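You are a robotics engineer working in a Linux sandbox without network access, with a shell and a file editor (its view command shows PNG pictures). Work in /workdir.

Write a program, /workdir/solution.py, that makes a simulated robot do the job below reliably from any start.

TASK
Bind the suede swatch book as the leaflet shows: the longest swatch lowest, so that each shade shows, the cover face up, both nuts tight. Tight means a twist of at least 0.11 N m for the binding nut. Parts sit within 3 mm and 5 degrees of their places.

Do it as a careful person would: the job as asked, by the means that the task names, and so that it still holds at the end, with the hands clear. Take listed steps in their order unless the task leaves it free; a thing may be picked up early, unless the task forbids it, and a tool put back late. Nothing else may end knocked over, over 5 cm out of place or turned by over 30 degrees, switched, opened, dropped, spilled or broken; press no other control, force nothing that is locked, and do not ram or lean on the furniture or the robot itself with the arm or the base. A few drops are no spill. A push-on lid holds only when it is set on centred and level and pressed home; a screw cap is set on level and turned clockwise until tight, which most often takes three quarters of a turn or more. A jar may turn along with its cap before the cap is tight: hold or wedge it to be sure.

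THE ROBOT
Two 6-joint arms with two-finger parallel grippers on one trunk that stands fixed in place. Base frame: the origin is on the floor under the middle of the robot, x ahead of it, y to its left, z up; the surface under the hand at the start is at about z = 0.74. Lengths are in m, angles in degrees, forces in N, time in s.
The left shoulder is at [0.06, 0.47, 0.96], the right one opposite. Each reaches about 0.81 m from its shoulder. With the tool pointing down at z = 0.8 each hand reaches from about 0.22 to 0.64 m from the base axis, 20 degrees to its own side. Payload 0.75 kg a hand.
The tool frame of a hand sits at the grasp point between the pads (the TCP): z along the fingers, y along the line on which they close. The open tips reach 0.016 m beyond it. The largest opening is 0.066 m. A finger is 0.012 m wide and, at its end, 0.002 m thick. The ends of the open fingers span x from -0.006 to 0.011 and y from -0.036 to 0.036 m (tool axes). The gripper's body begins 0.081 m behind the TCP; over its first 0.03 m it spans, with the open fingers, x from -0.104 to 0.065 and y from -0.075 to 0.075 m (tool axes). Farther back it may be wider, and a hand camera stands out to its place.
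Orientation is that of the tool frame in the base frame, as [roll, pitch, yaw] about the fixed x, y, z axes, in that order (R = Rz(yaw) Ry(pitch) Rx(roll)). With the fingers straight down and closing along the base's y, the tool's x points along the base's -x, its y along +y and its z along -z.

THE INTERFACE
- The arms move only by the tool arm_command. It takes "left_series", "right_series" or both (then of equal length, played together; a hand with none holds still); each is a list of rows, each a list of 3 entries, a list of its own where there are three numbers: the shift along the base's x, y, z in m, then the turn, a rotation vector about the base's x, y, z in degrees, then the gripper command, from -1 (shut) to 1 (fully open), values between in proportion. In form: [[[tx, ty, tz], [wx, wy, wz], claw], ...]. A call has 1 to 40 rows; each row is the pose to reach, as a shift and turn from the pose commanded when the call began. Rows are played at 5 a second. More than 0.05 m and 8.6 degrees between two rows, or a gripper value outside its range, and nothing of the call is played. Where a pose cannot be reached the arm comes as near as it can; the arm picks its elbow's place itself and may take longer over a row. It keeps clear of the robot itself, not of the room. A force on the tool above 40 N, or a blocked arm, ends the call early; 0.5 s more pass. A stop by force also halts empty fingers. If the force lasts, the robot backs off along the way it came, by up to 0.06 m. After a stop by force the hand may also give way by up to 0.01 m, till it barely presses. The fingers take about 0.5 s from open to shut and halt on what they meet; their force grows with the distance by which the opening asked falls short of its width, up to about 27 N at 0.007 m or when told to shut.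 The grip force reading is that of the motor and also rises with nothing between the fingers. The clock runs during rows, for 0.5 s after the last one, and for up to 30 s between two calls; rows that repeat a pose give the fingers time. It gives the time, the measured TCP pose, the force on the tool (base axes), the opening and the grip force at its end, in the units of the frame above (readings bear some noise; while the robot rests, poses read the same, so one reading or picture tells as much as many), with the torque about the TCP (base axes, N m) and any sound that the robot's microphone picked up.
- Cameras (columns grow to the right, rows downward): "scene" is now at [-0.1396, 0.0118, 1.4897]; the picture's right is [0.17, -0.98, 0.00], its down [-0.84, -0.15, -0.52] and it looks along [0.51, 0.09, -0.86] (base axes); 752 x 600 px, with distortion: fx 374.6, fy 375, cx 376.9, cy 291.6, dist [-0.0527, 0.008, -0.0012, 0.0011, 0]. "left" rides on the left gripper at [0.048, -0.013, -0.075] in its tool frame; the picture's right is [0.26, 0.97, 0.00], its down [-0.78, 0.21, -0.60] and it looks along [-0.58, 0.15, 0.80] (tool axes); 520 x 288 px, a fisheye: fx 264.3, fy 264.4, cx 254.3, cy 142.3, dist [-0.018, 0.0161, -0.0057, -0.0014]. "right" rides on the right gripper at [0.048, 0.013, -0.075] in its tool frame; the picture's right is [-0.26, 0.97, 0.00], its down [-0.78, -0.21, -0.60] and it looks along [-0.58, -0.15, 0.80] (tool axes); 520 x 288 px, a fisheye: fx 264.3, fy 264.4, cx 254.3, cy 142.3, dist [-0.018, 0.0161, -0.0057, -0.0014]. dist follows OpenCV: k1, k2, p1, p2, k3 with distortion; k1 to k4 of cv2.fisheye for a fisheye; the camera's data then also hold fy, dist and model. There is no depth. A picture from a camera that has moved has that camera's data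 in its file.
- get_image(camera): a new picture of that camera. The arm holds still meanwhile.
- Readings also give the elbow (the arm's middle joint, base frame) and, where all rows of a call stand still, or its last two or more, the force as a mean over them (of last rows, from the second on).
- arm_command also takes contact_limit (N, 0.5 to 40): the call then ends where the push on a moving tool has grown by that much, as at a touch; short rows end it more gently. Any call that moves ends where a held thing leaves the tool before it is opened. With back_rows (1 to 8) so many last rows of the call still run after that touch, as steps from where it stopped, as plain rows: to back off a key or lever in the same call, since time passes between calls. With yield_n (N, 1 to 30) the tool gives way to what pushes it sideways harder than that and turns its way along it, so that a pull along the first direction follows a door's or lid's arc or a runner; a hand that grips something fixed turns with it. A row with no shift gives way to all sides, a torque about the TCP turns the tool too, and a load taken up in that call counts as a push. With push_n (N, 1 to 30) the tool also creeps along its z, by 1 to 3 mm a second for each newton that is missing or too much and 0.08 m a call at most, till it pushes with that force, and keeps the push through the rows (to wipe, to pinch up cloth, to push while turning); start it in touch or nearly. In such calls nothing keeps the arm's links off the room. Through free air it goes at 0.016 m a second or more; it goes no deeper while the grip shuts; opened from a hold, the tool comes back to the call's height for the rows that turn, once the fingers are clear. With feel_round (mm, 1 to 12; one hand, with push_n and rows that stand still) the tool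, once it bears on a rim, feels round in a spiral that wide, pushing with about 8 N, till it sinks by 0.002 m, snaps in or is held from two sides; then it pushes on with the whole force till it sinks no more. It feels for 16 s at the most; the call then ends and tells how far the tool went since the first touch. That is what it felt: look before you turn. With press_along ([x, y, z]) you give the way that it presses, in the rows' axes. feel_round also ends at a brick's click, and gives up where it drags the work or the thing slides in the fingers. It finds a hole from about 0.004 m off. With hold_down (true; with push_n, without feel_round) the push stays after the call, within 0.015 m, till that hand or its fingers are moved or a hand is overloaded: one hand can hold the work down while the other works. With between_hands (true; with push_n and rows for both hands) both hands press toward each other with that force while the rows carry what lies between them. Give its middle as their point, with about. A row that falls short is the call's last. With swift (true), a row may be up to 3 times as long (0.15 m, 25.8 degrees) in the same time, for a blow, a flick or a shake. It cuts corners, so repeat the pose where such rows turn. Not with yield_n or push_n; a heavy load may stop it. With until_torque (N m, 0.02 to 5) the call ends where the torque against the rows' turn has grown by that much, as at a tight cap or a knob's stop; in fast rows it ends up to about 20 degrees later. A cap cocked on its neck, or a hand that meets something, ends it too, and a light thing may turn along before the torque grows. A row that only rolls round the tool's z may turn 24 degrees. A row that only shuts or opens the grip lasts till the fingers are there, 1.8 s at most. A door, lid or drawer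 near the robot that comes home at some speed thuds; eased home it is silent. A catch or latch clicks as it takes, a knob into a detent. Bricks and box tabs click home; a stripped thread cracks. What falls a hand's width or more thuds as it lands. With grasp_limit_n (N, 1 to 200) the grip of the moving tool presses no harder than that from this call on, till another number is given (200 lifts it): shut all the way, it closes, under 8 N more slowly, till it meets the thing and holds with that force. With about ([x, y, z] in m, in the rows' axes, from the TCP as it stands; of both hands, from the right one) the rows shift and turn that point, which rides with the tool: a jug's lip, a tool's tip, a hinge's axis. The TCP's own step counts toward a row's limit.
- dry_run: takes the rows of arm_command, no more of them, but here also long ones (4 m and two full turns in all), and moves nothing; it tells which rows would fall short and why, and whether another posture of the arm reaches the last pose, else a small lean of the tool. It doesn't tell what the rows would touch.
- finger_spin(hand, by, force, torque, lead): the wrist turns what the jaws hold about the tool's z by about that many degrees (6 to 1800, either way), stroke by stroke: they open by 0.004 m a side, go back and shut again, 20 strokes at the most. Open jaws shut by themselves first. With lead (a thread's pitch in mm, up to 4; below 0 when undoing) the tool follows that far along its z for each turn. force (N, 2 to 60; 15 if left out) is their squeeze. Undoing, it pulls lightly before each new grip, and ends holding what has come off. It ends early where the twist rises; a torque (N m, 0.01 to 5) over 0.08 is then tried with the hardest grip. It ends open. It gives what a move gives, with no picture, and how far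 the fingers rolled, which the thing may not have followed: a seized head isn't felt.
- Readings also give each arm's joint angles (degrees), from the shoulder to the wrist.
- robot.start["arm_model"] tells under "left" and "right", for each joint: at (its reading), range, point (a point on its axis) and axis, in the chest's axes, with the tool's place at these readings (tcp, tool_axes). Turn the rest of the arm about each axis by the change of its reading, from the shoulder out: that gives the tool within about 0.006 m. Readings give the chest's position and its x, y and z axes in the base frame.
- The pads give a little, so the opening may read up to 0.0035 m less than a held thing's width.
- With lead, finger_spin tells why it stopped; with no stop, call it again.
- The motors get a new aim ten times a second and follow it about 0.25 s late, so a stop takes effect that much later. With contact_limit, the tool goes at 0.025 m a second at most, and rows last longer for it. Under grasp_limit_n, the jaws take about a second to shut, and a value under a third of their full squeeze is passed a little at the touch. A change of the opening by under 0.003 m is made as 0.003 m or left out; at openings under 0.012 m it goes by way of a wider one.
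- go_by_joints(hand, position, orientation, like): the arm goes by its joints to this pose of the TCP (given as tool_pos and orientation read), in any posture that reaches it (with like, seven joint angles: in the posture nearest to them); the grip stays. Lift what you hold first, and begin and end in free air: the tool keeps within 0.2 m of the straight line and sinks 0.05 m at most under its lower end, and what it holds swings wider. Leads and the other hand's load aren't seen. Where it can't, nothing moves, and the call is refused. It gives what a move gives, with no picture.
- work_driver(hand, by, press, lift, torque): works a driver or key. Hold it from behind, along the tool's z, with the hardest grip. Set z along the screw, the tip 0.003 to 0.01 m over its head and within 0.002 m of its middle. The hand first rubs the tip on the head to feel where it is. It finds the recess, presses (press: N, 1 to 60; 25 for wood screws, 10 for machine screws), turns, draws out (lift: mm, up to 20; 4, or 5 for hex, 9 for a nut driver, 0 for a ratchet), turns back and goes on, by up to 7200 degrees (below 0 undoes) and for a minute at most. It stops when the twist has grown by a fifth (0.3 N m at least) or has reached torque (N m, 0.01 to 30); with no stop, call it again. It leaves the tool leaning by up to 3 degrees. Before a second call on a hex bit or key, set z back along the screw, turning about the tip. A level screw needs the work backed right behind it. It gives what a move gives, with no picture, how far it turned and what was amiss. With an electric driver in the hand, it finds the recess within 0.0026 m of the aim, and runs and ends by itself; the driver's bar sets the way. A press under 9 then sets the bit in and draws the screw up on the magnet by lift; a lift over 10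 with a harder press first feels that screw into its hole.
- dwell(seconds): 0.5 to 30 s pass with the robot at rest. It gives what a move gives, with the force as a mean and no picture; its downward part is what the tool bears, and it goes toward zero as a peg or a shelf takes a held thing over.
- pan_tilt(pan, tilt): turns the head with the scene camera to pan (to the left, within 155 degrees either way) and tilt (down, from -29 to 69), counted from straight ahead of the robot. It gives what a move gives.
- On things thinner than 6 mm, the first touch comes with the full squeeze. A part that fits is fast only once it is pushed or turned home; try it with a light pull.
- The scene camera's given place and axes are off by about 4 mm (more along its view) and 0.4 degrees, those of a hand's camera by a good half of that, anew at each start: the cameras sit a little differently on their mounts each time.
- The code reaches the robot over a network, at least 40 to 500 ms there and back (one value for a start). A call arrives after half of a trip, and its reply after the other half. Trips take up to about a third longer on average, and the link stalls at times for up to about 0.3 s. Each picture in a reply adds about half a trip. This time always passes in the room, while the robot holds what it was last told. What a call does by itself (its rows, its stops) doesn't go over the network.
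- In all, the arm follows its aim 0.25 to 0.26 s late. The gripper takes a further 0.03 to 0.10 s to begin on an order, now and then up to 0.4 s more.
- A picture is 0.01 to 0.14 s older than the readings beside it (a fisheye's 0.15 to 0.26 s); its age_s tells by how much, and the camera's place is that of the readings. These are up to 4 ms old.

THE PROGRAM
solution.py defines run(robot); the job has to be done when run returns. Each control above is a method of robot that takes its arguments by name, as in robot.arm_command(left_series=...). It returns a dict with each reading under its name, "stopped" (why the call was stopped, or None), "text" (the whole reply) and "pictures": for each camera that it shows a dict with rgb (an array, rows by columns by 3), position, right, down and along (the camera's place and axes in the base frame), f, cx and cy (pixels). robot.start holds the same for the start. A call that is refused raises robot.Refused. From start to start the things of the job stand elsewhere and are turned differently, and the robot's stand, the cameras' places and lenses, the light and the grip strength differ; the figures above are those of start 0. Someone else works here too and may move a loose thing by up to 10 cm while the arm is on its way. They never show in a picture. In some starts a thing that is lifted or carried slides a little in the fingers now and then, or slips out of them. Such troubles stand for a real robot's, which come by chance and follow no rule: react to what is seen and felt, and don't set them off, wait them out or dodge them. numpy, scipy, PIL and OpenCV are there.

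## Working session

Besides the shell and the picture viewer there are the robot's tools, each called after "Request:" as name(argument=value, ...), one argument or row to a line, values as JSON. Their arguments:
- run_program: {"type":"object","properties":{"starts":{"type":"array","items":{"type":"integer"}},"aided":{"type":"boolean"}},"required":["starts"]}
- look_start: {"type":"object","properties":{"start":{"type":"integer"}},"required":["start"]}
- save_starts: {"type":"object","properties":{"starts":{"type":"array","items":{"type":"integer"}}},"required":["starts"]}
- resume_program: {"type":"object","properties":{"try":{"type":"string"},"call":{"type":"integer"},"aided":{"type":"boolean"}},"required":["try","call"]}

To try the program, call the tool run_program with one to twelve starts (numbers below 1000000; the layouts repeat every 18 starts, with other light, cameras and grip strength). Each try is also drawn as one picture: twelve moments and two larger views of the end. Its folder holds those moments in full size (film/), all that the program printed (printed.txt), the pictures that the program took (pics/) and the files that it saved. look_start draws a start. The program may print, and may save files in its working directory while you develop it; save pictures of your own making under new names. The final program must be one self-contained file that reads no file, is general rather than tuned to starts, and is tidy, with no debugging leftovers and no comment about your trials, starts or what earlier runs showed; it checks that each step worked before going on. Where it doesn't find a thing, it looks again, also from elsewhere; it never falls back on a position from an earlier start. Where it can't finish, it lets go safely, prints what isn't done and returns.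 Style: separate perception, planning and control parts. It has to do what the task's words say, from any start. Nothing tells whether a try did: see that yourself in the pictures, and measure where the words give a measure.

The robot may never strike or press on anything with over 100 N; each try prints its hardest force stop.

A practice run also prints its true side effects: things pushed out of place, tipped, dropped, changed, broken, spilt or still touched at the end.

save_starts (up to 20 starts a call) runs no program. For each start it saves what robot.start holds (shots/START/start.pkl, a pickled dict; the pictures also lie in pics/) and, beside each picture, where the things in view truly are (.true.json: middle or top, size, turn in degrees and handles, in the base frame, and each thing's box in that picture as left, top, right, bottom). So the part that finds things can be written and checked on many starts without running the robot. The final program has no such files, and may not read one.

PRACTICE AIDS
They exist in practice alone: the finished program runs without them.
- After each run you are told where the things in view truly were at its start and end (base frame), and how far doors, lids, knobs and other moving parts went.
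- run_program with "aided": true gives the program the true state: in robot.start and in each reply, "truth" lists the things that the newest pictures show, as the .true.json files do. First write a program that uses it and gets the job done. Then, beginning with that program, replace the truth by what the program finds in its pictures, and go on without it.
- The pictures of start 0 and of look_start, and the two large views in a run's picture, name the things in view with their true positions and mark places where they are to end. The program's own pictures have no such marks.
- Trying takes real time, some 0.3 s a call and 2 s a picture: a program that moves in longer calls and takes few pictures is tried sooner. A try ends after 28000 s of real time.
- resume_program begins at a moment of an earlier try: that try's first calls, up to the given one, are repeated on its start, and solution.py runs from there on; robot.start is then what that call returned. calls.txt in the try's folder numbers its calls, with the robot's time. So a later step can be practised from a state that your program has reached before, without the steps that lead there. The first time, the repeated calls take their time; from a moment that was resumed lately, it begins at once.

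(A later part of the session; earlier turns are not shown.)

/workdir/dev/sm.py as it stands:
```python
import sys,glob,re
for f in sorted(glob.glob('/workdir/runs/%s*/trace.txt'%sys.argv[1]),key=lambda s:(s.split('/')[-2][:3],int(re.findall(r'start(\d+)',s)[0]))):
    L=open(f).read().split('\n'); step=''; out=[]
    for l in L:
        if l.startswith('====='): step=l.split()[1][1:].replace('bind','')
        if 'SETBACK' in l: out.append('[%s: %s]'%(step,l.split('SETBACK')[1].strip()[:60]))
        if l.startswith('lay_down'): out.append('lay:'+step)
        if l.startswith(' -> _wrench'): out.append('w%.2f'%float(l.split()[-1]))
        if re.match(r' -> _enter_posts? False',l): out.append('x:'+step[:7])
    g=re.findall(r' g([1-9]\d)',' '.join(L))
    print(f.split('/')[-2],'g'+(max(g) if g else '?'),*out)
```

```bash
cd /workdir; python dev/sm.py 055; ls runs/055_start7 | head -50; grep -n "SETBACK\|=====\|#####" runs/055_start7/trace.txt | cut -c1-260; sed -n '/_fasten0/,$p' runs/055_start7/trace.txt | cut -c1-200 | sed -n 1,140p
```

```text
055_start3 g34 [grey: the grey swatch is not seen in the book] w0.12 w0.20 w0.28 w0.06 w0.14 w0.34
055_start6 g34 lay:brown x:brown x:brown x:brown [brown: the brown swatch does not go onto the posts] lay:brown x:red x:red x:red x:green [ing: the binding plate is not seen in the book] x:ing [ing: the book is not where it was] lay:ing x:ing x:ing x:ing x:ing [ing: the binding plate does not go onto the posts] lay:ing lay:fasten0 w0.07 w0.24 lay:fasten1 w0.04 w0.08 w0.24
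055_start7 g24 lay:brown x:orange x:orange [blue: the blue swatch is askew in the hand] lay:blue x:blue [blue: the blue swatch is not seen in the book] x:fasten0 x:fasten0 w0.03 [fasten0: the left arm did not finish its move: stopped in row 2 (righ] [fasten0: the book is not where it was] [fasten0: the book is not where it was] [fasten0: the book is not where it was] [fasten0: the book is not where it was] [fasten0: the book is not where it was]
055_start8 g31 lay:brown [beige: the left arm did not finish its move: stopped in row 6 (left] [green: the left arm did not finish its move: stopped in row 4 (left] [fasten0: the nut has moved] w0.02 w0.26 lay:fasten1 w0.06 w0.06 w0.19 w0.25
055_start13 g? lay:brown [blue: the blue swatch is out of reach] [blue: there is no way for the left arm] [blue: there is no way for the left arm] [blue: there is no way for the left arm] [blue: there is no way for the left arm] [blue: there is no way for the left arm]
055_start16 g34 lay:brown x:orange lay:blue w0.07 w0.18 w0.28 x:fasten1 w0.06 w0.04 w0.25
af1145.pkl
af1206.pkl
af1264.pkl
af1322.pkl
af1379.pkl
af464.pkl
af623.pkl
calls.txt
film
film.png
log.pkl
pics
printed.txt
solution.py
st_bindbeige.pkl
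st_bindbinding.pkl
st_bindblue.pkl
st_bindbrown.pkl
st_bindfront.pkl
st_bindgreen.pkl
st_bindgrey.pkl
st_bindorange.pkl
st_bindred.pkl
st_fasten0.pkl
trace.txt
1:===== _get_ready t=3.7
7:===== _bindbrown t=67.6
52:===== _bindred t=158.8
82:===== _bindorange t=207.9
146:===== _bindbeige t=306.6
180:===== _bindgreen t=356.6
214:===== _bindblue t=413.9
245:  SETBACK the blue swatch is askew in the hand
248:##### afresh t=464.3 back 328 52 763 y-94 t0; brown 327 54 748 y-95 t0; red 328 59 751 y-94 t0; orange 328 65 754 y-94 t0; beige 329 72 758 y-94 t0; green 329 77 761 y-94 t0; blue 330 83 772 y-94 t0; grey 478 366 758 y-93 t0; front 377 -141 758 y-90 t0; bi
311:  SETBACK the blue swatch is not seen in the book
313:##### afresh t=623.8 back 327 53 763 y-94 t0; brown 327 55 748 y-94 t0; red 328 61 751 y-94 t0; orange 328 67 755 y-94 t0; beige 329 74 758 y-94 t0; green 329 80 762 y-94 t0; blue 329 85 765 y-93 t0; grey 478 366 758 y-93 t0; front 377 -141 758 y-90 t0; bi
327:===== _bindgrey t=693.5
357:===== _bindfront t=735.4
388:===== _bindbinding t=790.5
417:===== _fasten0 t=842.1
569:  SETBACK the left arm did not finish its move: stopped in row 2 (right hand): the force on the tool passed its limit at 40 N (the readings are from after the stop); the commanded pose is now the measured one
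572:##### afresh t=1145.8 back 328 58 763 y-94 t0; brown 328 59 748 y-94 t0; red 329 66 751 y-94 t0; orange 329 72 755 y-94 t0; beige 330 78 758 y-94 t0; green 330 84 762 y-94 t0; blue 330 89 765 y-94 t0; grey 331 95 769 y-94 t0; front 331 101 772 y-94 t0; bin
583:  SETBACK the book is not where it was
584:##### afresh t=1206.8 back 328 58 763 y-94 t0; brown 329 60 748 y-94 t0; red 330 66 751 y-94 t0; orange 329 72 755 y-94 t0; beige 330 78 758 y-94 t0; green 331 84 762 y-94 t0; blue 331 90 765 y-93 t0; grey 331 96 769 y-94 t0; front 332 102 772 y-94 t0; bin
595:  SETBACK the book is not where it was
596:##### afresh t=1264.5 back 328 56 763 y-94 t0; brown 329 58 748 y-94 t0; red 330 64 751 y-94 t0; orange 329 70 755 y-94 t0; beige 330 76 758 y-94 t0; green 331 82 762 y-94 t0; blue 331 88 765 y-93 t0; grey 331 94 769 y-94 t0; front 332 100 772 y-94 t0; bin
607:  SETBACK the book is not where it was
608:##### afresh t=1322.0 back 328 55 763 y-94 t0; brown 329 57 748 y-94 t0; red 330 63 751 y-94 t0; orange 330 69 755 y-94 t0; beige 330 75 758 y-93 t0; green 331 81 762 y-94 t0; blue 331 87 765 y-93 t0; grey 331 93 769 y-93 t0; front 332 99 772 y-93 t0; bind
619:  SETBACK the book is not where it was
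620:##### afresh t=1379.1 back 328 55 763 y-94 t0; brown 329 56 748 y-94 t0; red 330 63 751 y-94 t0; orange 330 69 755 y-94 t0; beige 330 75 758 y-93 t0; green 331 81 762 y-94 t0; blue 331 86 765 y-93 t0; grey 331 92 769 y-93 t0; front 332 98 772 y-93 t0; bind
631:  SETBACK the book is not where it was
632:===== _stand_down t=1438.0
===== _fasten0 t=842.1
hold_book
    glide z24.5 [ 0.9 -0.3  0.8  0.0 -0.0 -0.4] F [-1.1 -1.5  3.1]
    glide z18.5 [-1.4 -1.0  1.2  0.2 -0.5  0.2] F [-3.4 -3.9  3.0]
    glide z14.5 [ 1.9  0.8 -1.7 -0.2 -0.0 -0.2] F [-1.5 -2.4  4.0]
take left t=848 stretch 0.347
  find_nut v129  [ 5.2  2.0 -0.0 -0.0  0.0 -0.0] 0.69 0.80 nan nan nan nan
  find_nut v130  [-0.1 -0.0 -0.0 -0.0 -0.0  0.0] 0.64 0.82 nan nan nan nan
    glide z9.0 [-0.4 -0.5 -0.1  0.2  0.0 -0.4] F [-1.9  1.3  2.6]
    glide z4.0 [-0.6  0.4 -0.4  0.4  0.1 -0.0] F [-2.8  2.7  2.5]
    glide z-0.0 [-0.2  0.3 -0.2  0.4 -0.0  0.1] F [-1.2  2.3  3.1]
  find_nut v131  [ 0.5 -0.7 -0.0  0.0  0.0  0.0] 0.80 0.68 nan nan nan nan
start_on_post
  find_book v132 binding plate [-1.1  1.0  0.0  0.0  0.0 -0.5] 0.61 0.90 0.81 0.68 0.62 0.55
_enter_post
  find_nut v133  [ 0.5 -0.7  0.0 -0.0 -0.0  0.0] 0.86 0.64 nan nan nan nan
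    glide z56.8 [ 1.7  0.3  1.4 -0.9 -0.9 -0.3] F [-1.2  0.4  1.6]
    glide z51.8 [ 0.2  0.6  0.1 -1.1 -0.5  0.1] F [-1.1  0.9  2.0]
    glide z47.8 [-0.5 -0.5 -0.7 -1.5 -0.3 -0.3] F [-1.0  2.2  1.4]
    glide z42.8 [ 0.7  0.6  1.8 -1.3 -0.5 -0.0] F [-0.2  0.4  5.3]
 -> _enter_post False
  find_book v134 binding plate [-0.5 -1.1  0.0  0.0  0.0  0.2] 0.94 0.85 0.67 0.87 0.64 0.56
_enter_post
  find_nut v135  [ 0.7 -0.6 -0.0 -0.0 -0.0  0.0] 0.84 0.64 nan nan nan nan
    glide z56.8 [-0.2 -0.7 -0.5 -0.5  0.0 -0.0] F [-1.8  2.6  1.4]
    glide z51.8 [ 0.0 -0.2 -0.0 -0.5  0.0 -0.1] F [-0.7  1.1  2.1]
    glide z47.8 [-0.2 -2.1 -0.7 -1.1  0.2  0.0] F [-2.6  3.7  1.9]
    glide z56.8 [-0.3  0.5  0.0 -0.2  0.1  0.1] F [-1.1  1.7  2.0]
    glide z51.8 [-0.2  0.0 -0.4 -0.5  0.1 -0.2] F [-1.4  1.4  1.7]
    glide z47.8 [-0.4 -0.9 -1.0 -0.8  0.2  0.1] F [-3.2  3.6  1.7]
    glide z56.8 [ 0.3  0.9  1.0 -0.1  0.0  0.1] F [-0.3  0.7  1.8]
    glide z51.8 [ 0.1  0.0  0.3 -0.5  0.1  0.1] F [-1.1  1.3  1.4]
    glide z47.8 [-1.7 -0.6 -0.6 -0.8  0.5 -0.1] F [-1.6  3.0  3.0]
    glide z56.8 [-0.1  0.4  0.2 -0.2  0.0 -0.1] F [-1.0  1.8  1.2]
    glide z51.8 [ 0.1 -0.5 -0.3 -0.6  0.1  0.0] F [-3.2  1.9  2.3]
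    glide z47.8 [-0.8  0.4  0.4 -0.5  0.4  0.0] F [-1.0  1.8  1.0]
    glide z42.8 [-0.6  1.0  4.2 -0.4  0.3  0.0] F [-2.6  5.5  8.2]
 -> _enter_post False
  find_book v136 binding plate [ 0.1 -0.1  0.0  0.0  0.0  0.1] 0.93 0.86 0.72 0.90 0.50 0.50
_enter_post
  find_nut v137  [ 0.4 -0.7 -0.0 -0.0 -0.0  0.0] 0.87 0.69 nan nan nan nan
    glide z56.8 [-0.3  0.1  0.1 -0.5 -0.1 -0.1] F [-1.1 -0.3  0.9]
    glide z51.8 [-0.4 -1.0 -0.6 -0.9  0.0 -0.1] F [-1.3  2.5  0.7]
    glide z47.8 [-0.3 -1.3 -0.7 -1.2  0.0  0.1] F [-2.0  3.0  1.7]
    glide z56.8 [-0.4  1.1  0.2 -0.0  0.6  0.2] F [-0.6  1.2  1.7]
    glide z51.8 [-0.3 -0.0 -0.2 -0.5  0.7 -0.1] F [-1.7  1.9  2.2]
    glide z47.8 [ 0.0  0.1  0.5 -0.5  0.6  0.2] F [-1.5  1.9  1.9]
    glide z42.8 [ 0.4  0.6  1.3 -0.5  0.5 -0.1] F [-0.5  0.8  4.2]
 -> _enter_post True
    roll -300 to -154 Tz 0.05 Fz 2 w 18.9 g24 [-94, -27]
tighten
    roll 121 to -35 Tz -0.07 Fz -3 w 35.0 g0 [-94, -28]
    roll 180 to 145 Tz -0.04 Fz -3 w 35.0 g0 [-94, -28]
  find_book v139 binding plate [ 0.2  1.0  0.0  0.0  0.0 -0.2] 0.74 0.57 0.56 0.94 nan 0.36
  find_nut_on_post v139  [-0.8 -0.5 -2.9  0.0  0.0 93.9] 0.74 0.73 nan nan nan nan
  left 5.2 off post [-0.4  0.8] holder [ 2.0 -7.2 -1.7]
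    glide z45.9 [ 1.0 -0.2  0.5 -0.1  0.0 -0.1] F [-2.8  0.8  2.5]
    glide z42.9 [0.0 1.0 0.5 0.2 0.4 0.1] F [-1.1  2.5  1.5]
    roll -300 to -154 Tz 0.10 Fz 3 w 17.8 g24 [-94, 34]
    roll 121 to -34 Tz -0.07 Fz -3 w 34.8 g0 [-94, 34]
    roll 180 to 145 Tz -0.05 Fz -3 w 34.8 g0 [-94, 34]
  find_book v141 binding plate [-0.0 -0.1  0.0  0.0  0.0  0.1] 0.71 0.45 0.56 0.93 nan 0.46
  find_nut_on_post v141  [-0.8  0.3 -3.7  0.0  0.0 93.9] 0.73 0.64 nan nan nan nan
  left 4.4 off post [0.4 0.8] holder [ 1.9 -7.3 -1.7]
    glide z45.1 [ 0.1  0.4  0.5 -0.1  0.2 -0.1] F [-0.8  2.0  2.2]
    glide z42.1 [-0.5 -0.7 -1.0 -0.5  0.5  0.2] F [-2.8  3.3  1.4]
    glide z42.1 [-0.2  0.4  0.3 -0.1  0.4 -0.0] F [ 2.8 -4.5 -2.5]
    roll -300 to -154 Tz 0.10 Fz 2 w 18.7 g24 [-95, 94]
    roll 118 to -34 Tz -0.05 Fz -3 w 34.8 g0 [-95, 94]
    roll 180 to 145 Tz -0.06 Fz -3 w 34.8 g0 [-95, 94]
  find_book v143 binding plate [-0.1  1.8  0.0  0.0  0.0 -0.9] 0.64 0.63 0.54 0.94 nan 0.57
  find_nut_on_post v143  [-0.7 -0.4 -4.5  0.0  0.0 94.8] 0.74 0.59 nan nan nan nan
  left 3.6 off post [-0.3  0.7] holder [ 2.1 -7.4 -1.7]
    glide z44.3 [ 1.9  0.8  1.5  0.8 -0.1 -0.2] F [0.4 0.0 2.5]
    glide z41.3 [-0.0  0.3  0.0  0.6  0.4  0.3] F [-1.7  1.6  1.9]
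    roll -301 to -154 Tz 0.06 Fz 0 w 18.7 g24 [-94, 157]
    roll 121 to -35 Tz -0.07 Fz -4 w 35.6 g0 [-94, 157]
    roll 180 to 145 Tz -0.10 Fz -3 w 35.6 g0 [-94, 157]
  find_book v145 binding plate [-0.0 -1.1  0.0  0.0  0.0  0.4] 0.69 0.49 0.58 0.94 nan 0.44
  find_nut_on_post v145  [-0.7 -0.4 -5.4  0.0  0.0 94.4] 0.69 0.49 nan nan nan nan
  left 2.7 off post [-0.4  0.7] holder [ 2.4 -7.5 -1.7]
    glide z43.4 [ 0.8 -0.8 -0.1 -0.9 -0.1 -0.1] F [-0.6  2.4  0.9]
    glide z40.4 [-1.5 -1.1 -1.5 -1.1  0.6  0.4] F [-2.5  3.8  2.1]
    glide z40.4 [ 0.0 -0.5 -0.4 -0.9  0.2 -0.0] F [ 1.5 -3.7 -4.2]
    roll -300 to -154 Tz 0.04 Fz 0 w 17.8 g24 [-94, -143]
    roll 121 to -35 Tz -0.04 Fz -3 w 34.8 g0 [-94, -143]
    roll 180 to 145 Tz -0.10 Fz -3 w 34.8 g0 [-94, -143]
  find_book v147 binding plate [ 0.0 -1.1  0.0  0.0  0.0  0.6] 0.75 0.50 0.54 0.94 nan 0.37
  find_nut_on_post v147  [-0.8 -0.6 -6.3  0.0  0.0 93.9] 0.75 0.69 nan nan nan nan
  left 1.8 off post [-0.5  0.9] holder [ 2.2 -7.3 -1.7]
    glide z42.5 [-0.3 -2.6 -1.5 -0.9  0.2 -0.0] F [-2.6  3.0  1.6]
    glide z39.5 [-0.9 -0.1 -1.2 -0.2  0.4  0.2] F [-0.2  0.2  0.7]
    glide z39.5 [ 0.3  0.7  0.3 -0.0  0.0  0.2] F [ 3.9 -3.8 -3.9]
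    roll -300 to -154 Tz 0.04 Fz 1 w 18.9 g24 [-93, -83]
    roll 121 to -35 Tz -0.01 Fz -4 w 35.0 g0 [-93, -83]
    roll 180 to 145 Tz -0.01 Fz -3 w 35.0 g0 [-93, -83]
  find_book v149 binding plate [ 0.1 -1.3  0.0  0.0  0.0  0.5] 0.71 0.45 0.54 0.92 nan 0.38
  find_nut_on_post v149  [-0.8 -0.2 -7.0  0.0  0.0 93.3] 0.69 0.63 nan nan nan nan
  left 1.1 off post [-0.1  0.8] holder [ 2.3 -7.3 -1.7]
_wrench
    roll -3 to 143 Tz 0.14 Fz -2 w 35.0 g0 [-93, -83]
    roll -3 to 140 Tz 0.08 Fz -3 w 35.0 g0 [-93, -83]
    roll -3 to 137 Tz 0.03 Fz -3 w 35.0 g0 [-93, -83]
    glide z41.8 [ 0.7  1.4  1.3 -0.0  1.4  0.2] F [-0.2 -1.1  2.4]
    glide z38.8 [-0.8 -0.7 -1.2 -0.7  1.9 -0.0] F [-2.0  2.2  1.0]
    glide z38.8 [ 0.4  0.5  0.6 -0.3  1.6  0.0] F [ 2.9 -3.8 -3.6]
    roll -10 to 128 Tz 0.09 Fz 1 w 17.8 g24 [-93, -92]
    roll -10 to 118 Tz 0.08 Fz 0 w 17.8 g24 [-93, -101]
    roll -10 to 108 Tz 0.13 Fz -0 w 17.8 g24 [-93, -111]
    roll -10 to 98 Tz 0.05 Fz -0 w 17.8 g24 [-93, -121]
    roll -10 to 88 Tz 0.12 Fz 0 w 17.8 g24 [-93, -131]
    roll -10 to 78 Tz 0.07 Fz 1 w 17.8 g24 [-93, -141]
    roll -10 to 68 Tz 0.11 Fz 0 w 17.8 g24 [-93, -151]
    roll -10 to 58 Tz 0.06 Fz 0 w 17.8 g24 [-93, -161]
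    roll -10 to 48 Tz 0.04 Fz 0 w 17.8 g24 [-93, -171]
    roll -10 to 38 Tz 0.03 Fz -0 w 17.8 g24 [-93, 180]
    roll -10 to 28 Tz 0.03 Fz -0 w 17.8 g24 [-94, 170]
    roll -10 to 18 Tz 0.05 Fz -1 w 17.8 g24 [-94, 160]
    roll -10 to 8 Tz 0.08 Fz -0 w 17.8 g24 [-94, 150]
    roll -10 to -2 Tz 0.04 Fz -0 w 17.8 g23 [-94, 140]
    roll -10 to -12 Tz 0.06 Fz 0 w 17.8 g24 [-94, 130]
    roll -10 to -22 Tz 0.03 Fz 0 w 17.8 g24 [-94, 121]
    roll -10 to -32 Tz 0.02 Fz 0 w 17.8 g24 [-94, 111]
    roll -10 to -42 Tz 0.07 Fz 0 w 17.8 g24 [-93, 101]
    roll -10 to -52 Tz 0.09 Fz 1 w 17.8 g24 [-94, 91]
    roll -10 to -62 Tz 0.07 Fz 0 w 17.8 g24 [-94, 81]
    roll -10 to -72 Tz 0.09 Fz -0 w 17.8 g24 [-93, 72]
    roll -10 to -82 Tz 0.05 Fz -1 w 17.8 g24 [-94, 62]
    roll -10 to -92 Tz 0.06 Fz -0 w 17.8 g24 [-94, 52]
    roll -10 to -102 Tz 0.06 Fz 0 w 17.8 g24 [-94, 42]
    roll -10 to -112 Tz 0.08 Fz -1 w 17.8 g24 [-93, 32]
    roll -10 to -122 Tz 0.04 Fz 0 w 17.8 g24 [-93, 22]
    roll -10 to -132 Tz 0.06 Fz -0 w 17.8 g24 [-93, 12]
    roll -10 to -142 Tz 0.11 Fz 1 w 17.8 g24 [-93, 2]
    roll -10 to -152 Tz 0.06 Fz 1 w 17.8 g24 [-93, -8]
    roll -10 to -162 Tz 0.03 Fz 0 w 17.8 g24 [-93, -18]
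 -> _wrench 0.025
    roll 129 to -35 Tz -0.11 Fz -3 w 35.0 g0 [-93, -18]
    roll 180 to 145 Tz -0.02 Fz -2 w 35.0 g0 [-93, -18]
  find_book v151 binding plate [-0.2 -0.1  0.0  0.0  0.0 -0.0] 0.80 0.47 0.56 0.93 nan 0.51
```

```bash
cd /workdir; grep -n "SETBACK\|=====\|#####\|^stock" runs/055_start13/trace.txt | cut -c1-330; cat dev/t28.py; cat dev/t35.py; cat dev/ed.py; cat dev/mk.sh dev/mkr.sh
```

```text
1:===== _get_ready t=3.7
5:stock book [436.8 267.0 -84.2] brown [514.5 -16.4 759.2 -89.0] red [451.1 418.4 759.2 -73.5] orange [360.9 -19.1 759.2 -88.7] beige [596.9 461.4 759.2 -73.7] green [377.3 397.6 759.2 -73.6] blue [587.5 -14.1 759.2 -88.7] grey [525.1 441.6 759.2 -74.0] front [437.4 -17.9 759.2 -89.4] binding [609.8 171.1 759.0 -93.2] nuts [516.
9:===== _bindbrown t=70.1
57:===== _bindred t=160.0
89:===== _bindorange t=210.0
120:===== _bindbeige t=258.2
150:===== _bindgreen t=299.4
182:===== _bindblue t=347.7
183:  SETBACK the blue swatch is out of reach
184:##### afresh t=347.7 back 427 157 763 y-105 t0; brown 427 158 748 y-105 t0; red 429 165 751 y-105 t0; orange 430 171 755 y-105 t0; beige 432 177 758 y-105 t0; green 433 183 762 y-105 t0; blue 584 -16 758 y-89 t0; grey 516 435 758 y-73 t0; front 434 -20 758 y-89 t0; binding 604 168 757 y-93 t0; nut 372 202 746 y-25 t0; nut 51
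188:stock book [ 429.8  211.1 -104.6] blue [573.4 -17.5 759.2 -88.7] grey [511.0 438.2 759.2 -74.0] front [423.3 -21.3 759.2 -89.4] binding [595.7 167.7 759.0 -93.2] nuts [500.0 222.0] [362.0 204.0]
189:  SETBACK there is no way for the left arm
190:##### afresh t=362.9 back 427 157 763 y-105 t0; brown 427 158 748 y-105 t0; red 429 165 751 y-105 t0; orange 430 171 755 y-105 t0; beige 432 177 758 y-105 t0; green 433 183 762 y-105 t0; blue 584 -16 758 y-89 t0; grey 516 435 758 y-73 t0; front 434 -20 758 y-89 t0; binding 604 168 757 y-93 t0; nut 372 202 746 y-25 t0; nut 51
194:stock book [ 429.8  211.1 -104.6] blue [573.4 -17.5 759.2 -88.7] grey [511.0 438.2 759.2 -74.0] front [423.3 -21.3 759.2 -89.4] binding [595.7 167.7 759.0 -93.2] nuts [500.0 222.0] [362.0 204.0]
195:  SETBACK there is no way for the left arm
196:##### afresh t=372.8 back 427 157 763 y-105 t0; brown 427 158 748 y-105 t0; red 429 165 751 y-105 t0; orange 430 171 755 y-105 t0; beige 432 177 758 y-105 t0; green 433 183 762 y-105 t0; blue 584 -16 758 y-89 t0; grey 516 435 758 y-73 t0; front 434 -20 758 y-89 t0; binding 604 168 757 y-93 t0; nut 372 202 746 y-25 t0; nut 51
201:stock book [ 431.0  211.3 -102.9] blue [573.4 -17.5 759.2 -88.7] grey [511.0 438.2 759.2 -74.0] front [423.3 -21.3 759.2 -89.4] binding [595.7 167.7 759.0 -93.2] nuts [500.0 222.0] [362.0 204.0]
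202:  SETBACK there is no way for the left arm
203:##### afresh t=386.0 back 427 157 763 y-105 t0; brown 427 158 748 y-105 t0; red 429 165 751 y-105 t0; orange 430 171 755 y-105 t0; beige 432 177 758 y-105 t0; green 433 183 762 y-105 t0; blue 584 -16 758 y-89 t0; grey 516 435 758 y-73 t0; front 434 -20 758 y-89 t0; binding 604 168 757 y-93 t0; nut 372 202 746 y-25 t0; nut 51
208:stock book [ 432.0  210.8 -107.1] blue [573.4 -17.5 759.2 -88.7] grey [511.0 438.2 759.2 -74.0] front [423.3 -21.3 759.2 -89.4] binding [595.7 167.7 759.0 -93.2] nuts [500.0 222.0] [362.0 204.0]
209:  SETBACK there is no way for the left arm
210:##### afresh t=401.3 back 427 157 763 y-105 t0; brown 427 158 748 y-105 t0; red 429 165 751 y-105 t0; orange 430 171 755 y-105 t0; beige 432 177 758 y-105 t0; green 433 183 762 y-105 t0; blue 584 -16 758 y-89 t0; grey 516 435 758 y-73 t0; front 434 -20 758 y-89 t0; binding 604 168 757 y-93 t0; nut 372 202 746 y-25 t0; nut 51
215:stock book [ 433.0  210.8 -107.1] blue [573.4 -17.5 759.2 -88.7] grey [511.0 438.2 759.2 -74.0] front [423.3 -21.3 759.2 -89.4] binding [595.7 167.7 759.0 -93.2] nuts [504.0 222.0] [364.0 202.0]
216:  SETBACK there is no way for the left arm
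217:===== _stand_down t=416.6
from lib import *
import time
class FA:
    def __init__(s,S,side):
        s.side=side; s.kin=Kinematics(S['arm_model'][side],np.array(S['chest position'])); s.calibration=Calibration(s.kin,np.eye(4)); s.held=None; s.shunned=[]; s.width=.06
def setup(n):
    S=pickle.load(open(f'/workdir/shots/{n}/start.pkl','rb')); TT=json.load(open(f'/workdir/shots/{n}/pics/000_scene.true.json'))['things']; T={t['name']:t for t in TT}
    arms=[FA(S,s) for s in ('left','right')]; b=Bench(); b.book=shift(z=-.005)@tframe(T['back board'],BOARD)
    t=T.get('swatch book leaflet',{'centre':[.672,.102],'yaw':-88}); b.leaflet=flat_pose(*t['centre'][:2],.74,np.radians(t['yaw']+90))@shift(-.068)
    b.loose={p:tframe(T[p.name],p) for p in PILE[1:]}; b.stands={p:stand_under(p,f) for p,f in b.loose.items()}
    b.nuts=[shift(*t['centre'][:2],.74) for t in TT if t['name']=='binding nut']
    return b,arms
def desc(g):
    tip=apply(g,TIP); return '%d/%s%d%s'%(round(tip[0]*1000),'h' if g[0,0]<0 else 't',round(np.degrees(np.arcsin(g[2,0]))),'c' if abs(g[2,1])>.01 else '')
def report(b,arms):
    out=[]; loose=dict(b.loose)
    for p in PILE[1:]:
        c,a,g,f=best_binding(b,arms,p,b.loose[p]); out.append('%s%.0f:%s'%(a.side[0].upper(),c,desc(g)) if a else '---'); del b.loose[p]; b.top=p
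    b.loose=loose; b.top=BOARD
    return ' '.join('%-13s'%o for o in out)+' nuts %s'%np.array([min(upright_cost(a,apply(b.book,[x,0,.046])) for a in arms) for x in HOLE_X])
if __name__=='__main__':
  for n in range(18):
    b,arms=setup(n); t0=time.time(); print('%2d'%n,report(b,arms),'%.1fs'%(time.time()-t0)); t0=time.time()
    m=better_place_for_board(b,arms)
    if m: old=show(b.book)[[0,1,5]]; b.book=m[2]@shift(z=-.005); print(' >',report(b,arms),old.round(),show(b.book)[[0,1,5]].round(),m[0].side,'%.1fs'%(time.time()-t0))
from t28 import *
for n in range(18):
    b,arms=setup(n); t0=time.time(); m=better_place_for_board(b,arms); t1=time.time()-t0
    if m: b.book=m[2]@shift(z=-.005)
    print('%2d'%n,report(b,arms)[:-22],show(b.book)[[0,1,5]].round().astype(int),'moved' if m else '','%.1fs'%t1)
    b.loose={}; b.top=PLATE; out=''
    for post in (0,1):
        t0=time.time(); h=best_hold(b,arms,post)
        if h.cost==np.inf: out+=' NOHOLD'; continue
        out+=' | %s c%.1f %d..%d lean%d'%(h.turner.side[0],h.cost,np.degrees(h.first),np.degrees(h.last),np.degrees(tilt_of(h.pose)))
        held=b.with_holder(h.blocks); c,nut=min(((best_nut_grasp(held,h.turner,n_)[0],n_) for n_ in b.nuts),key=lambda o:o[0])
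        out+=' nut(%d,%d) %.1f'%(*nut[:2,3]*1000,c)
        if c>6:
            c,a,g,goal=best_nut_staging(b,arms,h,nut)
            out+=' NOSTAGE' if a is None else ' >%s%.1f l%d (%d,%d)'%(a.side[0],c,np.degrees(np.arcsin(g[2,0])),*goal[:2,3]*1000)
        b.nuts=[x for x in b.nuts if x is not nut]; out+=' %.1fs'%(time.time()-t0)
    print('     ',out)
def sub(path,a,b,n=1):
    path='/workdir/'+path; s=open(path).read(); assert s.count(a)>=1,(path,a); open(path,'w').write(s.replace(a,b) if n==0 else s.replace(a,b,n))
def between(path,a,b,new):
    path='/workdir/'+path; s=open(path).read(); i=s.index(a); j=s.index(b,i) if b else len(s); open(path,'w').write(s[:i]+new+s[j:])
#!/bin/sh
cd /workdir; cat src/[a-y]_*.py dev/hook.py $1 > solution.py
#!/bin/sh
# mkr.sh STATE.pkl xN.py
cd /workdir; (cat src/[a-y]_*.py dev/hook.py; echo "import base64; STATE=pickle.loads(base64.b64decode('$(base64 -w0 $1)'))"; cat $2) > solution.py
```

```bash
cd /workdir; sed -n 548,600p runs/055_start7/trace.txt | cut -c1-220; grep -n "" runs/055_start7/calls.txt | awk -F'[ :]+' '1' | sed -n '655,680p' | cut -c1-220
```

```text
    roll -10 to -122 Tz 0.04 Fz 0 w 17.8 g24 [-93, 22]
    roll -10 to -132 Tz 0.06 Fz -0 w 17.8 g24 [-93, 12]
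    roll -10 to -142 Tz 0.11 Fz 1 w 17.8 g24 [-93, 2]
    roll -10 to -152 Tz 0.06 Fz 1 w 17.8 g24 [-93, -8]
    roll -10 to -162 Tz 0.03 Fz 0 w 17.8 g24 [-93, -18]
 -> _wrench 0.025
    roll 129 to -35 Tz -0.11 Fz -3 w 35.0 g0 [-93, -18]
    roll 180 to 145 Tz -0.02 Fz -2 w 35.0 g0 [-93, -18]
  find_book v151 binding plate [-0.2 -0.1  0.0  0.0  0.0 -0.0] 0.80 0.47 0.56 0.93 nan 0.51
  find_nut_on_post v151  [-0.7  0.1 -7.9  0.0  0.0 93.3] 0.69 0.72 nan nan nan nan
  left 0.2 off post [0.2 0.7] holder [ 2.4 -7.5 -1.7]
_wrench
    roll -3 to 143 Tz 0.05 Fz -2 w 35.0 g0 [-93, -18]
    roll -3 to 140 Tz 0.05 Fz -2 w 35.0 g0 [-93, -18]
    roll -3 to 137 Tz 0.01 Fz -2 w 35.0 g0 [-93, -18]
    glide z40.9 [-0.6 -0.9 -0.8  0.0  1.3  0.3] F [-2.3  2.6  1.6]
    glide z37.9 [ 0.0  0.9  0.3  0.4  1.2 -0.1] F [-1.3  0.5  1.3]
    roll -10 to 128 Tz 0.07 Fz -0 w 18.7 g24 [-94, -28]
    roll -10 to 118 Tz 0.09 Fz 1 w 18.7 g24 [-93, -38]
    roll -10 to 108 Tz 0.11 Fz 1 w 18.7 g24 [-94, -48]
    roll -5 to 103 Tz 0.09 Fz -1 w 18.7 g24 [-94, -53]
  SETBACK the left arm did not finish its move: stopped in row 2 (right hand): the force on the tool passed its limit at 40 N (the readings are from after the stop); the commanded pose is now the measured one
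 ! _wrench Setback('the left arm did not finish its move: stopped in row 2 (right hand): the force on the tool passed its limit at 40 N (the readings are from after the stop); the commanded pose is now the measured one')
 ! tighten Setback('the left arm did not finish its move: stopped in row 2 (right hand): the force on the tool passed its limit at 40 N (the readings are from after the stop); the commanded pose is now the measured one')
##### afresh t=1145.8 back 328 58 763 y-94 t0; brown 328 59 748 y-94 t0; red 329 66 751 y-94 t0; orange 329 72 755 y-94 t0; beige 330 78 758 y-94 t0; green 330 84 762 y-94 t0; blue 330 89 765 y-94 t0; grey 331 95 769 y-9
  survey v152 binding 0.77 nuts 0.98
stock book [336.0 112.0 -95.4] nuts [578.0 150.0]
  find_book v154 binding plate [-0.4  0.7  0.0  0.0  0.0 -0.6] 0.66 0.67 0.48 0.78 nan nan
  find_nut_on_post v154  [-0.3  0.1 -8.2  0.0  0.0 93.9] 0.78 0.72 nan nan nan nan
  find_nut_on_post v154  NONE 0.16 0.24 nan nan nan nan
hold_book
    glide z24.5 [-0.7 -0.0 -0.7 -0.0 -0.5  0.1] F [-1.0 -1.1  2.6]
    glide z18.5 [-1.8 -0.9  0.1  0.2 -0.6  0.2] F [-2.2 -2.3  2.7]
    glide z14.5 [ 0.7  0.7 -1.4 -0.3 -0.2 -0.2] F [ 0.3 -0.1  3.5]
  find_book v156 binding plate NONE 0.87 0.73 0.46 nan nan nan
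  SETBACK the book is not where it was
##### afresh t=1206.8 back 328 58 763 y-94 t0; brown 329 60 748 y-94 t0; red 330 66 751 y-94 t0; orange 329 72 755 y-94 t0; beige 330 78 758 y-94 t0; green 331 84 762 y-94 t0; blue 331 90 765 y-93 t0; grey 331 96 769 y-9
  survey v157 binding 0.76 nuts 0.98
stock book [336.0 113.0 -95.4] nuts [578.0 150.0]
  find_book v159 binding plate [-0.6  0.1  0.0  0.0  0.0  0.3] 0.66 0.65 0.52 0.85 nan nan
  find_nut_on_post v159  [-0.2  0.2 -8.0  0.0  0.0 93.7] 0.84 0.73 nan nan nan nan
  find_nut_on_post v159  NONE 0.19 0.39 nan nan nan nan
hold_book
    glide z24.5 [ 1.1  1.0 -0.1 -0.2  0.2 -0.0] F [-0.3 -0.7  2.4]
    glide z18.5 [-0.4  0.3  1.1 -0.0  0.0  0.1] F [-1.1 -1.2  1.5]
    glide z14.5 [ 1.4  0.2 -1.9 -0.0  0.1  0.1] F [-2.7 -4.9  6.6]
  find_book v161 binding plate NONE 0.76 0.77 0.51 nan nan nan
  SETBACK the book is not where it was
##### afresh t=1264.5 back 328 56 763 y-94 t0; brown 329 58 748 y-94 t0; red 330 64 751 y-94 t0; orange 329 70 755 y-94 t0; beige 330 76 758 y-94 t0; green 331 82 762 y-94 t0; blue 331 88 765 y-93 t0; grey 331 94 769 y-9
  survey v162 binding 0.77 nuts 0.97
stock book [336.0 111.0 -95.4] nuts [578.0 150.0]
  find_book v164 binding plate [ 1.8 -0.0  0.0  0.0  0.0  0.1] 0.68 0.64 0.48 0.86 nan nan
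  find_nut_on_post v164  [-0.4  0.1 -8.4  0.0  0.0 93.5] 0.77 0.67 nan nan nan nan
655:655 1117.0 s arm_command
656:656 1118.2 s arm_command
657:657 1119.4 s arm_command
658:658 1120.5 s arm_command
659:659 1121.7 s arm_command
660:660 1122.8 s arm_command
661:661 1123.8 s arm_command
662:662 1125.0 s arm_command
663:663 1126.5 s arm_command
664:664 1128.9 s arm_command
665:665 1128.9 s get_image
666:666 1131.8 s arm_command
667:667 1131.8 s get_image
668:668 1133.0 s arm_command
669:669 1133.9 s arm_command
670:670 1134.9 s arm_command
671:671 1137.0 s arm_command
672:672 1138.4 s arm_command
673:673 1139.4 s arm_command
674:674 1140.5 s arm_command
675:675 1141.7 s arm_command
676:676 1142.8 s arm_command
677:677 1144.0 s arm_command
678:678 1145.0 s arm_command
679:679 1145.8 s arm_command
680:680 1146.7 s arm_command
```

```bash
cd /workdir; cat dev/x17.py; cat dev/x16.py; cat dev/lib.py; cat dev/t59.py
```

```text
def run(robot):
    global ENOUGH_TWIST
    job=restore(robot,STATE); b,H,N=job.bench,job.hands,job.nuts
    for a in job.arms: a.read(robot.start)
    job.arms[0]._lose_aims()
    for a in job.arms: a.claw=1.0; a.jump(a.joints)
    b.nuts=[]; job.tight=set()
    try:
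        job._start_afresh(thorough=False); print(b.capped)
        for post,limit in ((0,0.17),(1,0.8)):
            hold=best_hold(b,job.arms,post); N.hold_book(hold); N.return_to_post(hold,post); ENOUGH_TWIST=limit
            nut=shift(*(b.book@shift(HOLE_X[post],0,b.capped[post]))[:3,3])
            for k in range(1+post):
                nut=N._wind_back(hold,post,nut); print(N._wrench(hold,nut,[])); H.let_go(hold.turner,NUT)
            H.park()
    except Setback as e: print(e)
    save()
def run(robot):
    job=restore(robot,STATE); b,H,W=job.bench,job.hands,job.flats
    for a in job.arms: a.read(robot.start)
    part=PLATE; cost,arm,grasp,frame=best_binding(b,job.arms,part,b.loose[part]); W.take(arm,part,frame,grasp)
    def say(tag):
        o=W._off_tips(arm)*1000; return '%s(%.1f %.1f z%.1f)'%(tag,*o.mean(0))
    def go(depth): arm.glide(b.book@shift(0,0,POST_HEIGHT+part.thick-depth),arm.held[1],0.002,learn=False)
    def rub(forces):
        sl=arm.kin.jacobian(arm.joints,apply(arm.kin.forward(arm.joints),TIP))[:3]
        arm._play([arm.aim+f@sl/arm.STIFFNESS for f in forces]+[arm.aim]*2)
    def raster(ft,fr):
        r=arm.tool[:3,3]-arm.kin.shoulder; r[2]=0; r/=np.linalg.norm(r); t=np.cross([0,0,1],r)
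        rub([t*ft*np.sin(k*np.pi/3+.5)+r*fr*(k/17.5-1) for k in range(36)])
    def feel():
        arm.relax(); arm.read(robot.arm_command(**{arm.side+'_series':[[[0,0,0],[0,0,0],arm.claw]]*2},push_n=6,feel_round=2,press_along=[0,0,-1])); tr(arm.reply['text'][:400]); arm._lose_aims()
    S={'F':lambda:(arm.bear_down(8),arm.wiggle(np.radians(2))),'G':lambda:(arm.bear_down(13),arm.wiggle(np.radians(3))),'H':lambda:arm.wiggle(np.radians(2)),
       'B':lambda:raster(2.5,3),'D':feel}
    try:
      n=0
      for k in range(40):
        over=b.book@shift(z=POST_HEIGHT+part.thick)@inverse(arm.held[1])
        H.travel(arm,side_viewpoint(b,arm,over)); old=b.book; H.sight_book([arm.look()],0.016); line=['moved %s'%show(inverse(old)@b.book)[[0,1,5]]]
        ok=W._enter_posts(arm); line.append(say('in%d'%ok))
        if ok:
            go(0.0095); line.append(say('go'))
            if W._off_tips(arm)[:,2].mean()>-0.0078:
                key='FGHBD'[n%5]; n+=1; S[key](); line.append(say(key)); go(0.0125); line.append(say('go')+('PASS' if W._off_tips(arm)[:,2].mean()<-0.009 else 'fail'))
        print(*line)
        arm.relax(); go(-0.012)
    except Setback as e: print(e)
    save()
import glob,pickle,sys,json
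for f in sorted(glob.glob('/workdir/src/[a-y]_*.py')): exec(compile(open(f).read(),f,'exec'))
np.set_printoptions(precision=2,suppress=True,linewidth=220,sign=' ',floatmode='fixed')
rp=lambda r,s: pose(Rotation.from_euler('xyz',r[s+'_orientation'],degrees=True).as_matrix(),r[s+'_tool_pos'])
def mkview(d):
    v=View.__new__(View); v.__dict__.update(d); v.smooth=cv2.GaussianBlur(v.rgb.astype(np.float32),(0,0),0.6); return v
def views(path):
    return [(mkview(e[2]),)+tuple(e[3:])+(e[1],) for e in pickle.load(open(path,'rb')) if e[0]=='view']
def sheet(ims,cols,path='/tmp/a.png',labels=None):
    ims=[np.ascontiguousarray(i[:,:,::-1]) for i in ims]
    for k,i in enumerate(ims): cv2.putText(i,str(labels[k] if labels is not None else k),(4,14),0,0.5,(0,255,255),1)
    ims+=[ims[0]*0]*(-len(ims)%cols)
    cv2.imwrite(path,np.vstack([np.hstack(ims[i:i+cols]) for i in range(0,len(ims),cols)]))
def ortho(v,frame,half,res=0.0001):
    "resample the picture on the xy plane of frame"
    xs=np.arange(-half[0],half[0],res); ys=np.arange(half[1],-half[1],-res)
    X,Y=np.meshgrid(xs,ys); px=v.pixels(apply(frame,np.stack([X,Y,0*X],-1).reshape(-1,3))).reshape(X.shape+(2,)).astype(np.float32)
    return cv2.remap(v.rgb,px,None,cv2.INTER_CUBIC)
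def crop(v,u,vv,h=30,z=7):
    return cv2.resize(cv2.getRectSubPix(v.rgb,(2*h,2*h),(float(u),float(vv))),None,fx=z,fy=z,interpolation=cv2.INTER_CUBIC)
def draw(v,outline,frame,z=2,im=None,col=(0,255,255),box=None):
    box=box or (0,0,v.rgb.shape[1],v.rgb.shape[0])
    if im is None: im=cv2.resize(v.rgb[box[1]:box[3],box[0]:box[2]],None,fx=z,fy=z,interpolation=cv2.INTER_CUBIC)
    for q in v.pixels(apply(frame,outline(apply(inverse(frame),v.pose[:3,3]))[:,:3])): cv2.circle(im,(int((q[0]-box[0]+.5)*z),int((q[1]-box[1]+.5)*z)),0 if z<3 else 1,col,-1)
    return im
def show(F): return np.array([*(F[:3,3]*1000),*np.degrees(turn_of(F[:3,:3]@about(2,-yaw_of(F))))[:2],np.degrees(yaw_of(F))])
def tframe(t,part):
    yaw=np.radians(t['yaw']); return flat_pose(*t['centre'][:2],part.rest+part.thick,yaw)@shift(-(part.head+part.tail)/2)
def plot(panels,w=1400,h=110,path='/tmp/a.png'):
    "panels: list of (label,[series...]); all series of a panel share a scale"
    out=[]
    for label,ss in panels:
        im=np.full((h,w,3),255,np.uint8); lo=min(np.nanmin(s) for s in ss); hi=max(np.nanmax(s) for s in ss)+1e-9
        for s,c in zip(ss,((0,0,0),(0,0,255),(255,0,0),(0,150,0))):
            p=np.stack([np.linspace(5,w-5,len(s)),h-5-(np.asarray(s)-lo)/(hi-lo)*(h-10)],1).astype(np.int32); cv2.polylines(im,[p],False,c,1,cv2.LINE_AA)
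        cv2.putText(im,'%s [%.2f %.2f]'%(label,lo,hi),(4,12),0,0.45,(0,90,0),1); im[-1]=160; out.append(im)
    cv2.imwrite(path,np.vstack(out))
from lib import *
L=pickle.load(open(sys.argv[1] if '/' in sys.argv[1] else '/workdir/runs/%s/log.pkl'%sys.argv[1],'rb')); V={e[2]['n']:e for e in L if e[0]=='view'}; P={p.name:p for p in PILE}
ims=[];lab=[]
for n in map(int,sys.argv[2:]):
    v=mkview(V[n][2]); im=v.rgb.copy(); t=V[n][3]
    for e in L:
        if e[0]=='find' and e[2]==n:
            g=[x for x in e[3] if isinstance(x,np.ndarray)][0]; p=P.get(e[3][0]) if isinstance(e[3][0],str) else None
            for F,c in ((g,(255,0,0)),(e[4],(0,255,0))):
                if F is not None:
                    if e[1]=='find_book': F=F@shift(z=top_of(p))
                    im=draw(v,p.outline if p else nut_outline,F,1,im,c)
    if t is not None: print(n,V[n][1],'tip',apply(t,TIP),'z axis',t[:3,2],'fixed',v.fixed)
    ims.append(cv2.resize(im,(520,288))); lab.append(n)
sheet(ims,min(3,len(ims)),labels=lab)
```

```bash
cd /workdir; cat > solution.py <<'E'
def run(robot):
    s=robot.start
    for k in s:
        if k.startswith('right') or k.startswith('left'): print(k,s[k])
    for i in range(6):
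        r=robot.dwell(seconds=1.0); print(r['right_wrist_force'],r['right_wrist_torque'],r['right_tool_pos'],r['right_joint angles'],r['stopped'])
    for i in range(3):
        r=robot.arm_command(left_series=[[[0,0,0],[0,0,-2.5],-1],[[0,0,0],[0,0,-5],-1]]); print(r['right_wrist_force'],r['right_wrist_torque'],r['right_tool_pos'],r['left_wrist_force'],r['stopped'])
E
```

```text
(no output)
```

Request:
resume_program(
  try="055_start7",
  call=678,
  aided=true,
)

```text
start 7: the program ran to its end; ended at 1157 s after 9 calls; force stops 0; side effects: sb brown is still touched; sb nut1 is still touched; picture: runs/056_start7/film.png
truly, at the start (base frame, m): back board middle [0.418, 0.112, 0.763], turned -50.0 degrees; brown swatch middle [0.452, -0.14, 0.758], turned -90.0 degrees; red swatch middle [0.403, 0.37, 0.758], turned -93.0 degrees; orange swatch middle [0.302, -0.142, 0.758], turned -90.0 degrees; beige swatch middle [0.553, 0.363, 0.758], turned -93.0 degrees; green swatch middle [0.328, 0.373, 0.758], turned -93.0 degrees; blue swatch middle [0.527, -0.14, 0.758], turned -90.0 degrees; grey swatch middle [0.478, 0.366, 0.758], turned -93.0 degrees; front cover middle [0.377, -0.141, 0.758], turned -90.0 degrees; binding plate middle [0.53, 0.12, 0.757], turned -90.0 degrees; binding nut middle [0.58, 0.15, 0.746], turned -22.0 degrees; binding nut middle [0.309, 0.186, 0.746], turned 36.0 degrees; swatch rack middle [0.414, -0.141, 0.748], turned -90.0 degrees; plate rest middle [0.53, 0.12, 0.747], turned -90.0 degrees; swatch rack middle [0.44, 0.368, 0.748], turned -93.0 degrees; swatch book leaflet middle [0.679, 0.12, 0.885], turned -90.0 degrees
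truly, at the end (base frame, m): back board middle [0.329, 0.058, 0.763], turned -94.0 degrees; brown swatch middle [0.329, 0.059, 0.748], turned -94.0 degrees; red swatch middle [0.33, 0.066, 0.751], turned -94.0 degrees; orange swatch middle [0.329, 0.072, 0.755], turned -94.0 degrees; beige swatch middle [0.33, 0.078, 0.758], turned -94.0 degrees; green swatch middle [0.331, 0.084, 0.762], turned -94.0 degrees; blue swatch middle [0.331, 0.089, 0.765], turned -94.0 degrees; grey swatch middle [0.331, 0.095, 0.769], turned -94.0 degrees; front cover middle [0.332, 0.101, 0.772], turned -94.0 degrees; binding plate middle [0.332, 0.111, 0.776], turned -94.0 degrees; binding nut middle [0.58, 0.15, 0.746], turned -22.0 degrees; binding nut middle [0.334, 0.134, 0.784], turned -69.0 degrees; swatch rack middle [0.414, -0.141, 0.748], turned -90.0 degrees; plate rest middle [0.53, 0.12, 0.747], turned -90.0 degrees; swatch rack middle [0.44, 0.368, 0.748], turned -93.0 degrees; swatch book leaflet middle [0.679, 0.12, 0.885], turned -90.0 degrees
left_tool_pos [0.3412, 0.1397, 0.7956]
left_orientation [178.9, 5.3, -132.7]
left_wrist_force [-0.5, 0.5, 0.7]
left_wrist_torque [-0.04, -0.07, 0.09]
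left_grip_width 0.0187
left_finger_force 23.8
left_joint angles [51.9, 31.6, 0.0, 97.7, -6.3, 52.8, 103.2]
left_elbow [0.1881, 0.3061, 1.1842]
right_tool_pos [0.3277, -0.0269, 0.7617]
right_orientation [173.7, -26.3, 120.7]
right_wrist_force [0.5, 0.7, 8.2]
right_wrist_torque [0.06, 0.04, -0.01]
right_grip_width 0.0
right_finger_force 18.4
right_joint angles [50.5, 41.5, 0.0, 91.8, 38.6, 37.4, 82.0]
right_elbow [0.215, -0.2821, 1.1447]
left joints allow a turn about the tool's z of [270.0, -70.0]
[-0.2, 0.7, 7.8] [0.01, 0.05, 0.02] [0.3277, -0.0269, 0.7617] [50.5, 41.5, 0.0, 91.8, 38.6, 37.4, 82.0] None
[-0.9, -0.4, 6.6] [0.06, 0.03, 0.01] [0.3277, -0.0269, 0.7617] [50.5, 41.5, 0.0, 91.8, 38.6, 37.4, 82.0] None
[-0.7, 0.1, 7.8] [0.03, 0.06, 0.0] [0.3277, -0.0269, 0.7617] [50.5, 41.5, 0.0, 91.8, 38.6, 37.4, 82.0] None
[-0.4, 0.4, 6.8] [0.05, 0.06, 0.0] [0.3277, -0.0269, 0.7617] [50.5, 41.5, 0.0, 91.8, 38.6, 37.4, 82.0] None
[-0.2, -0.6, 8.0] [0.04, 0.02, -0.02] [0.3277, -0.0269, 0.7617] [50.5, 41.5, 0.0, 91.8, 38.6, 37.4, 82.0] None
[0.5, 0.8, 7.8] [0.03, 0.01, 0.0] [0.3277, -0.0269, 0.7617] [50.5, 41.5, 0.0, 91.8, 38.6, 37.4, 82.0] None
[-0.9, 0.9, 8.3] [0.07, 0.02, -0.03] [0.3277, -0.0269, 0.7617] [3.3, -4.3, 0.8] None
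[-0.6, 0.1, 7.8] [0.05, 0.02, -0.02] [0.3277, -0.0269, 0.7617] [2.4, -5.5, -0.2] None
[-0.2, -0.1, 7.2] [0.04, 0.04, 0.04] [0.3277, -0.0269, 0.7617] [4.2, -5.7, -0.1] None
```

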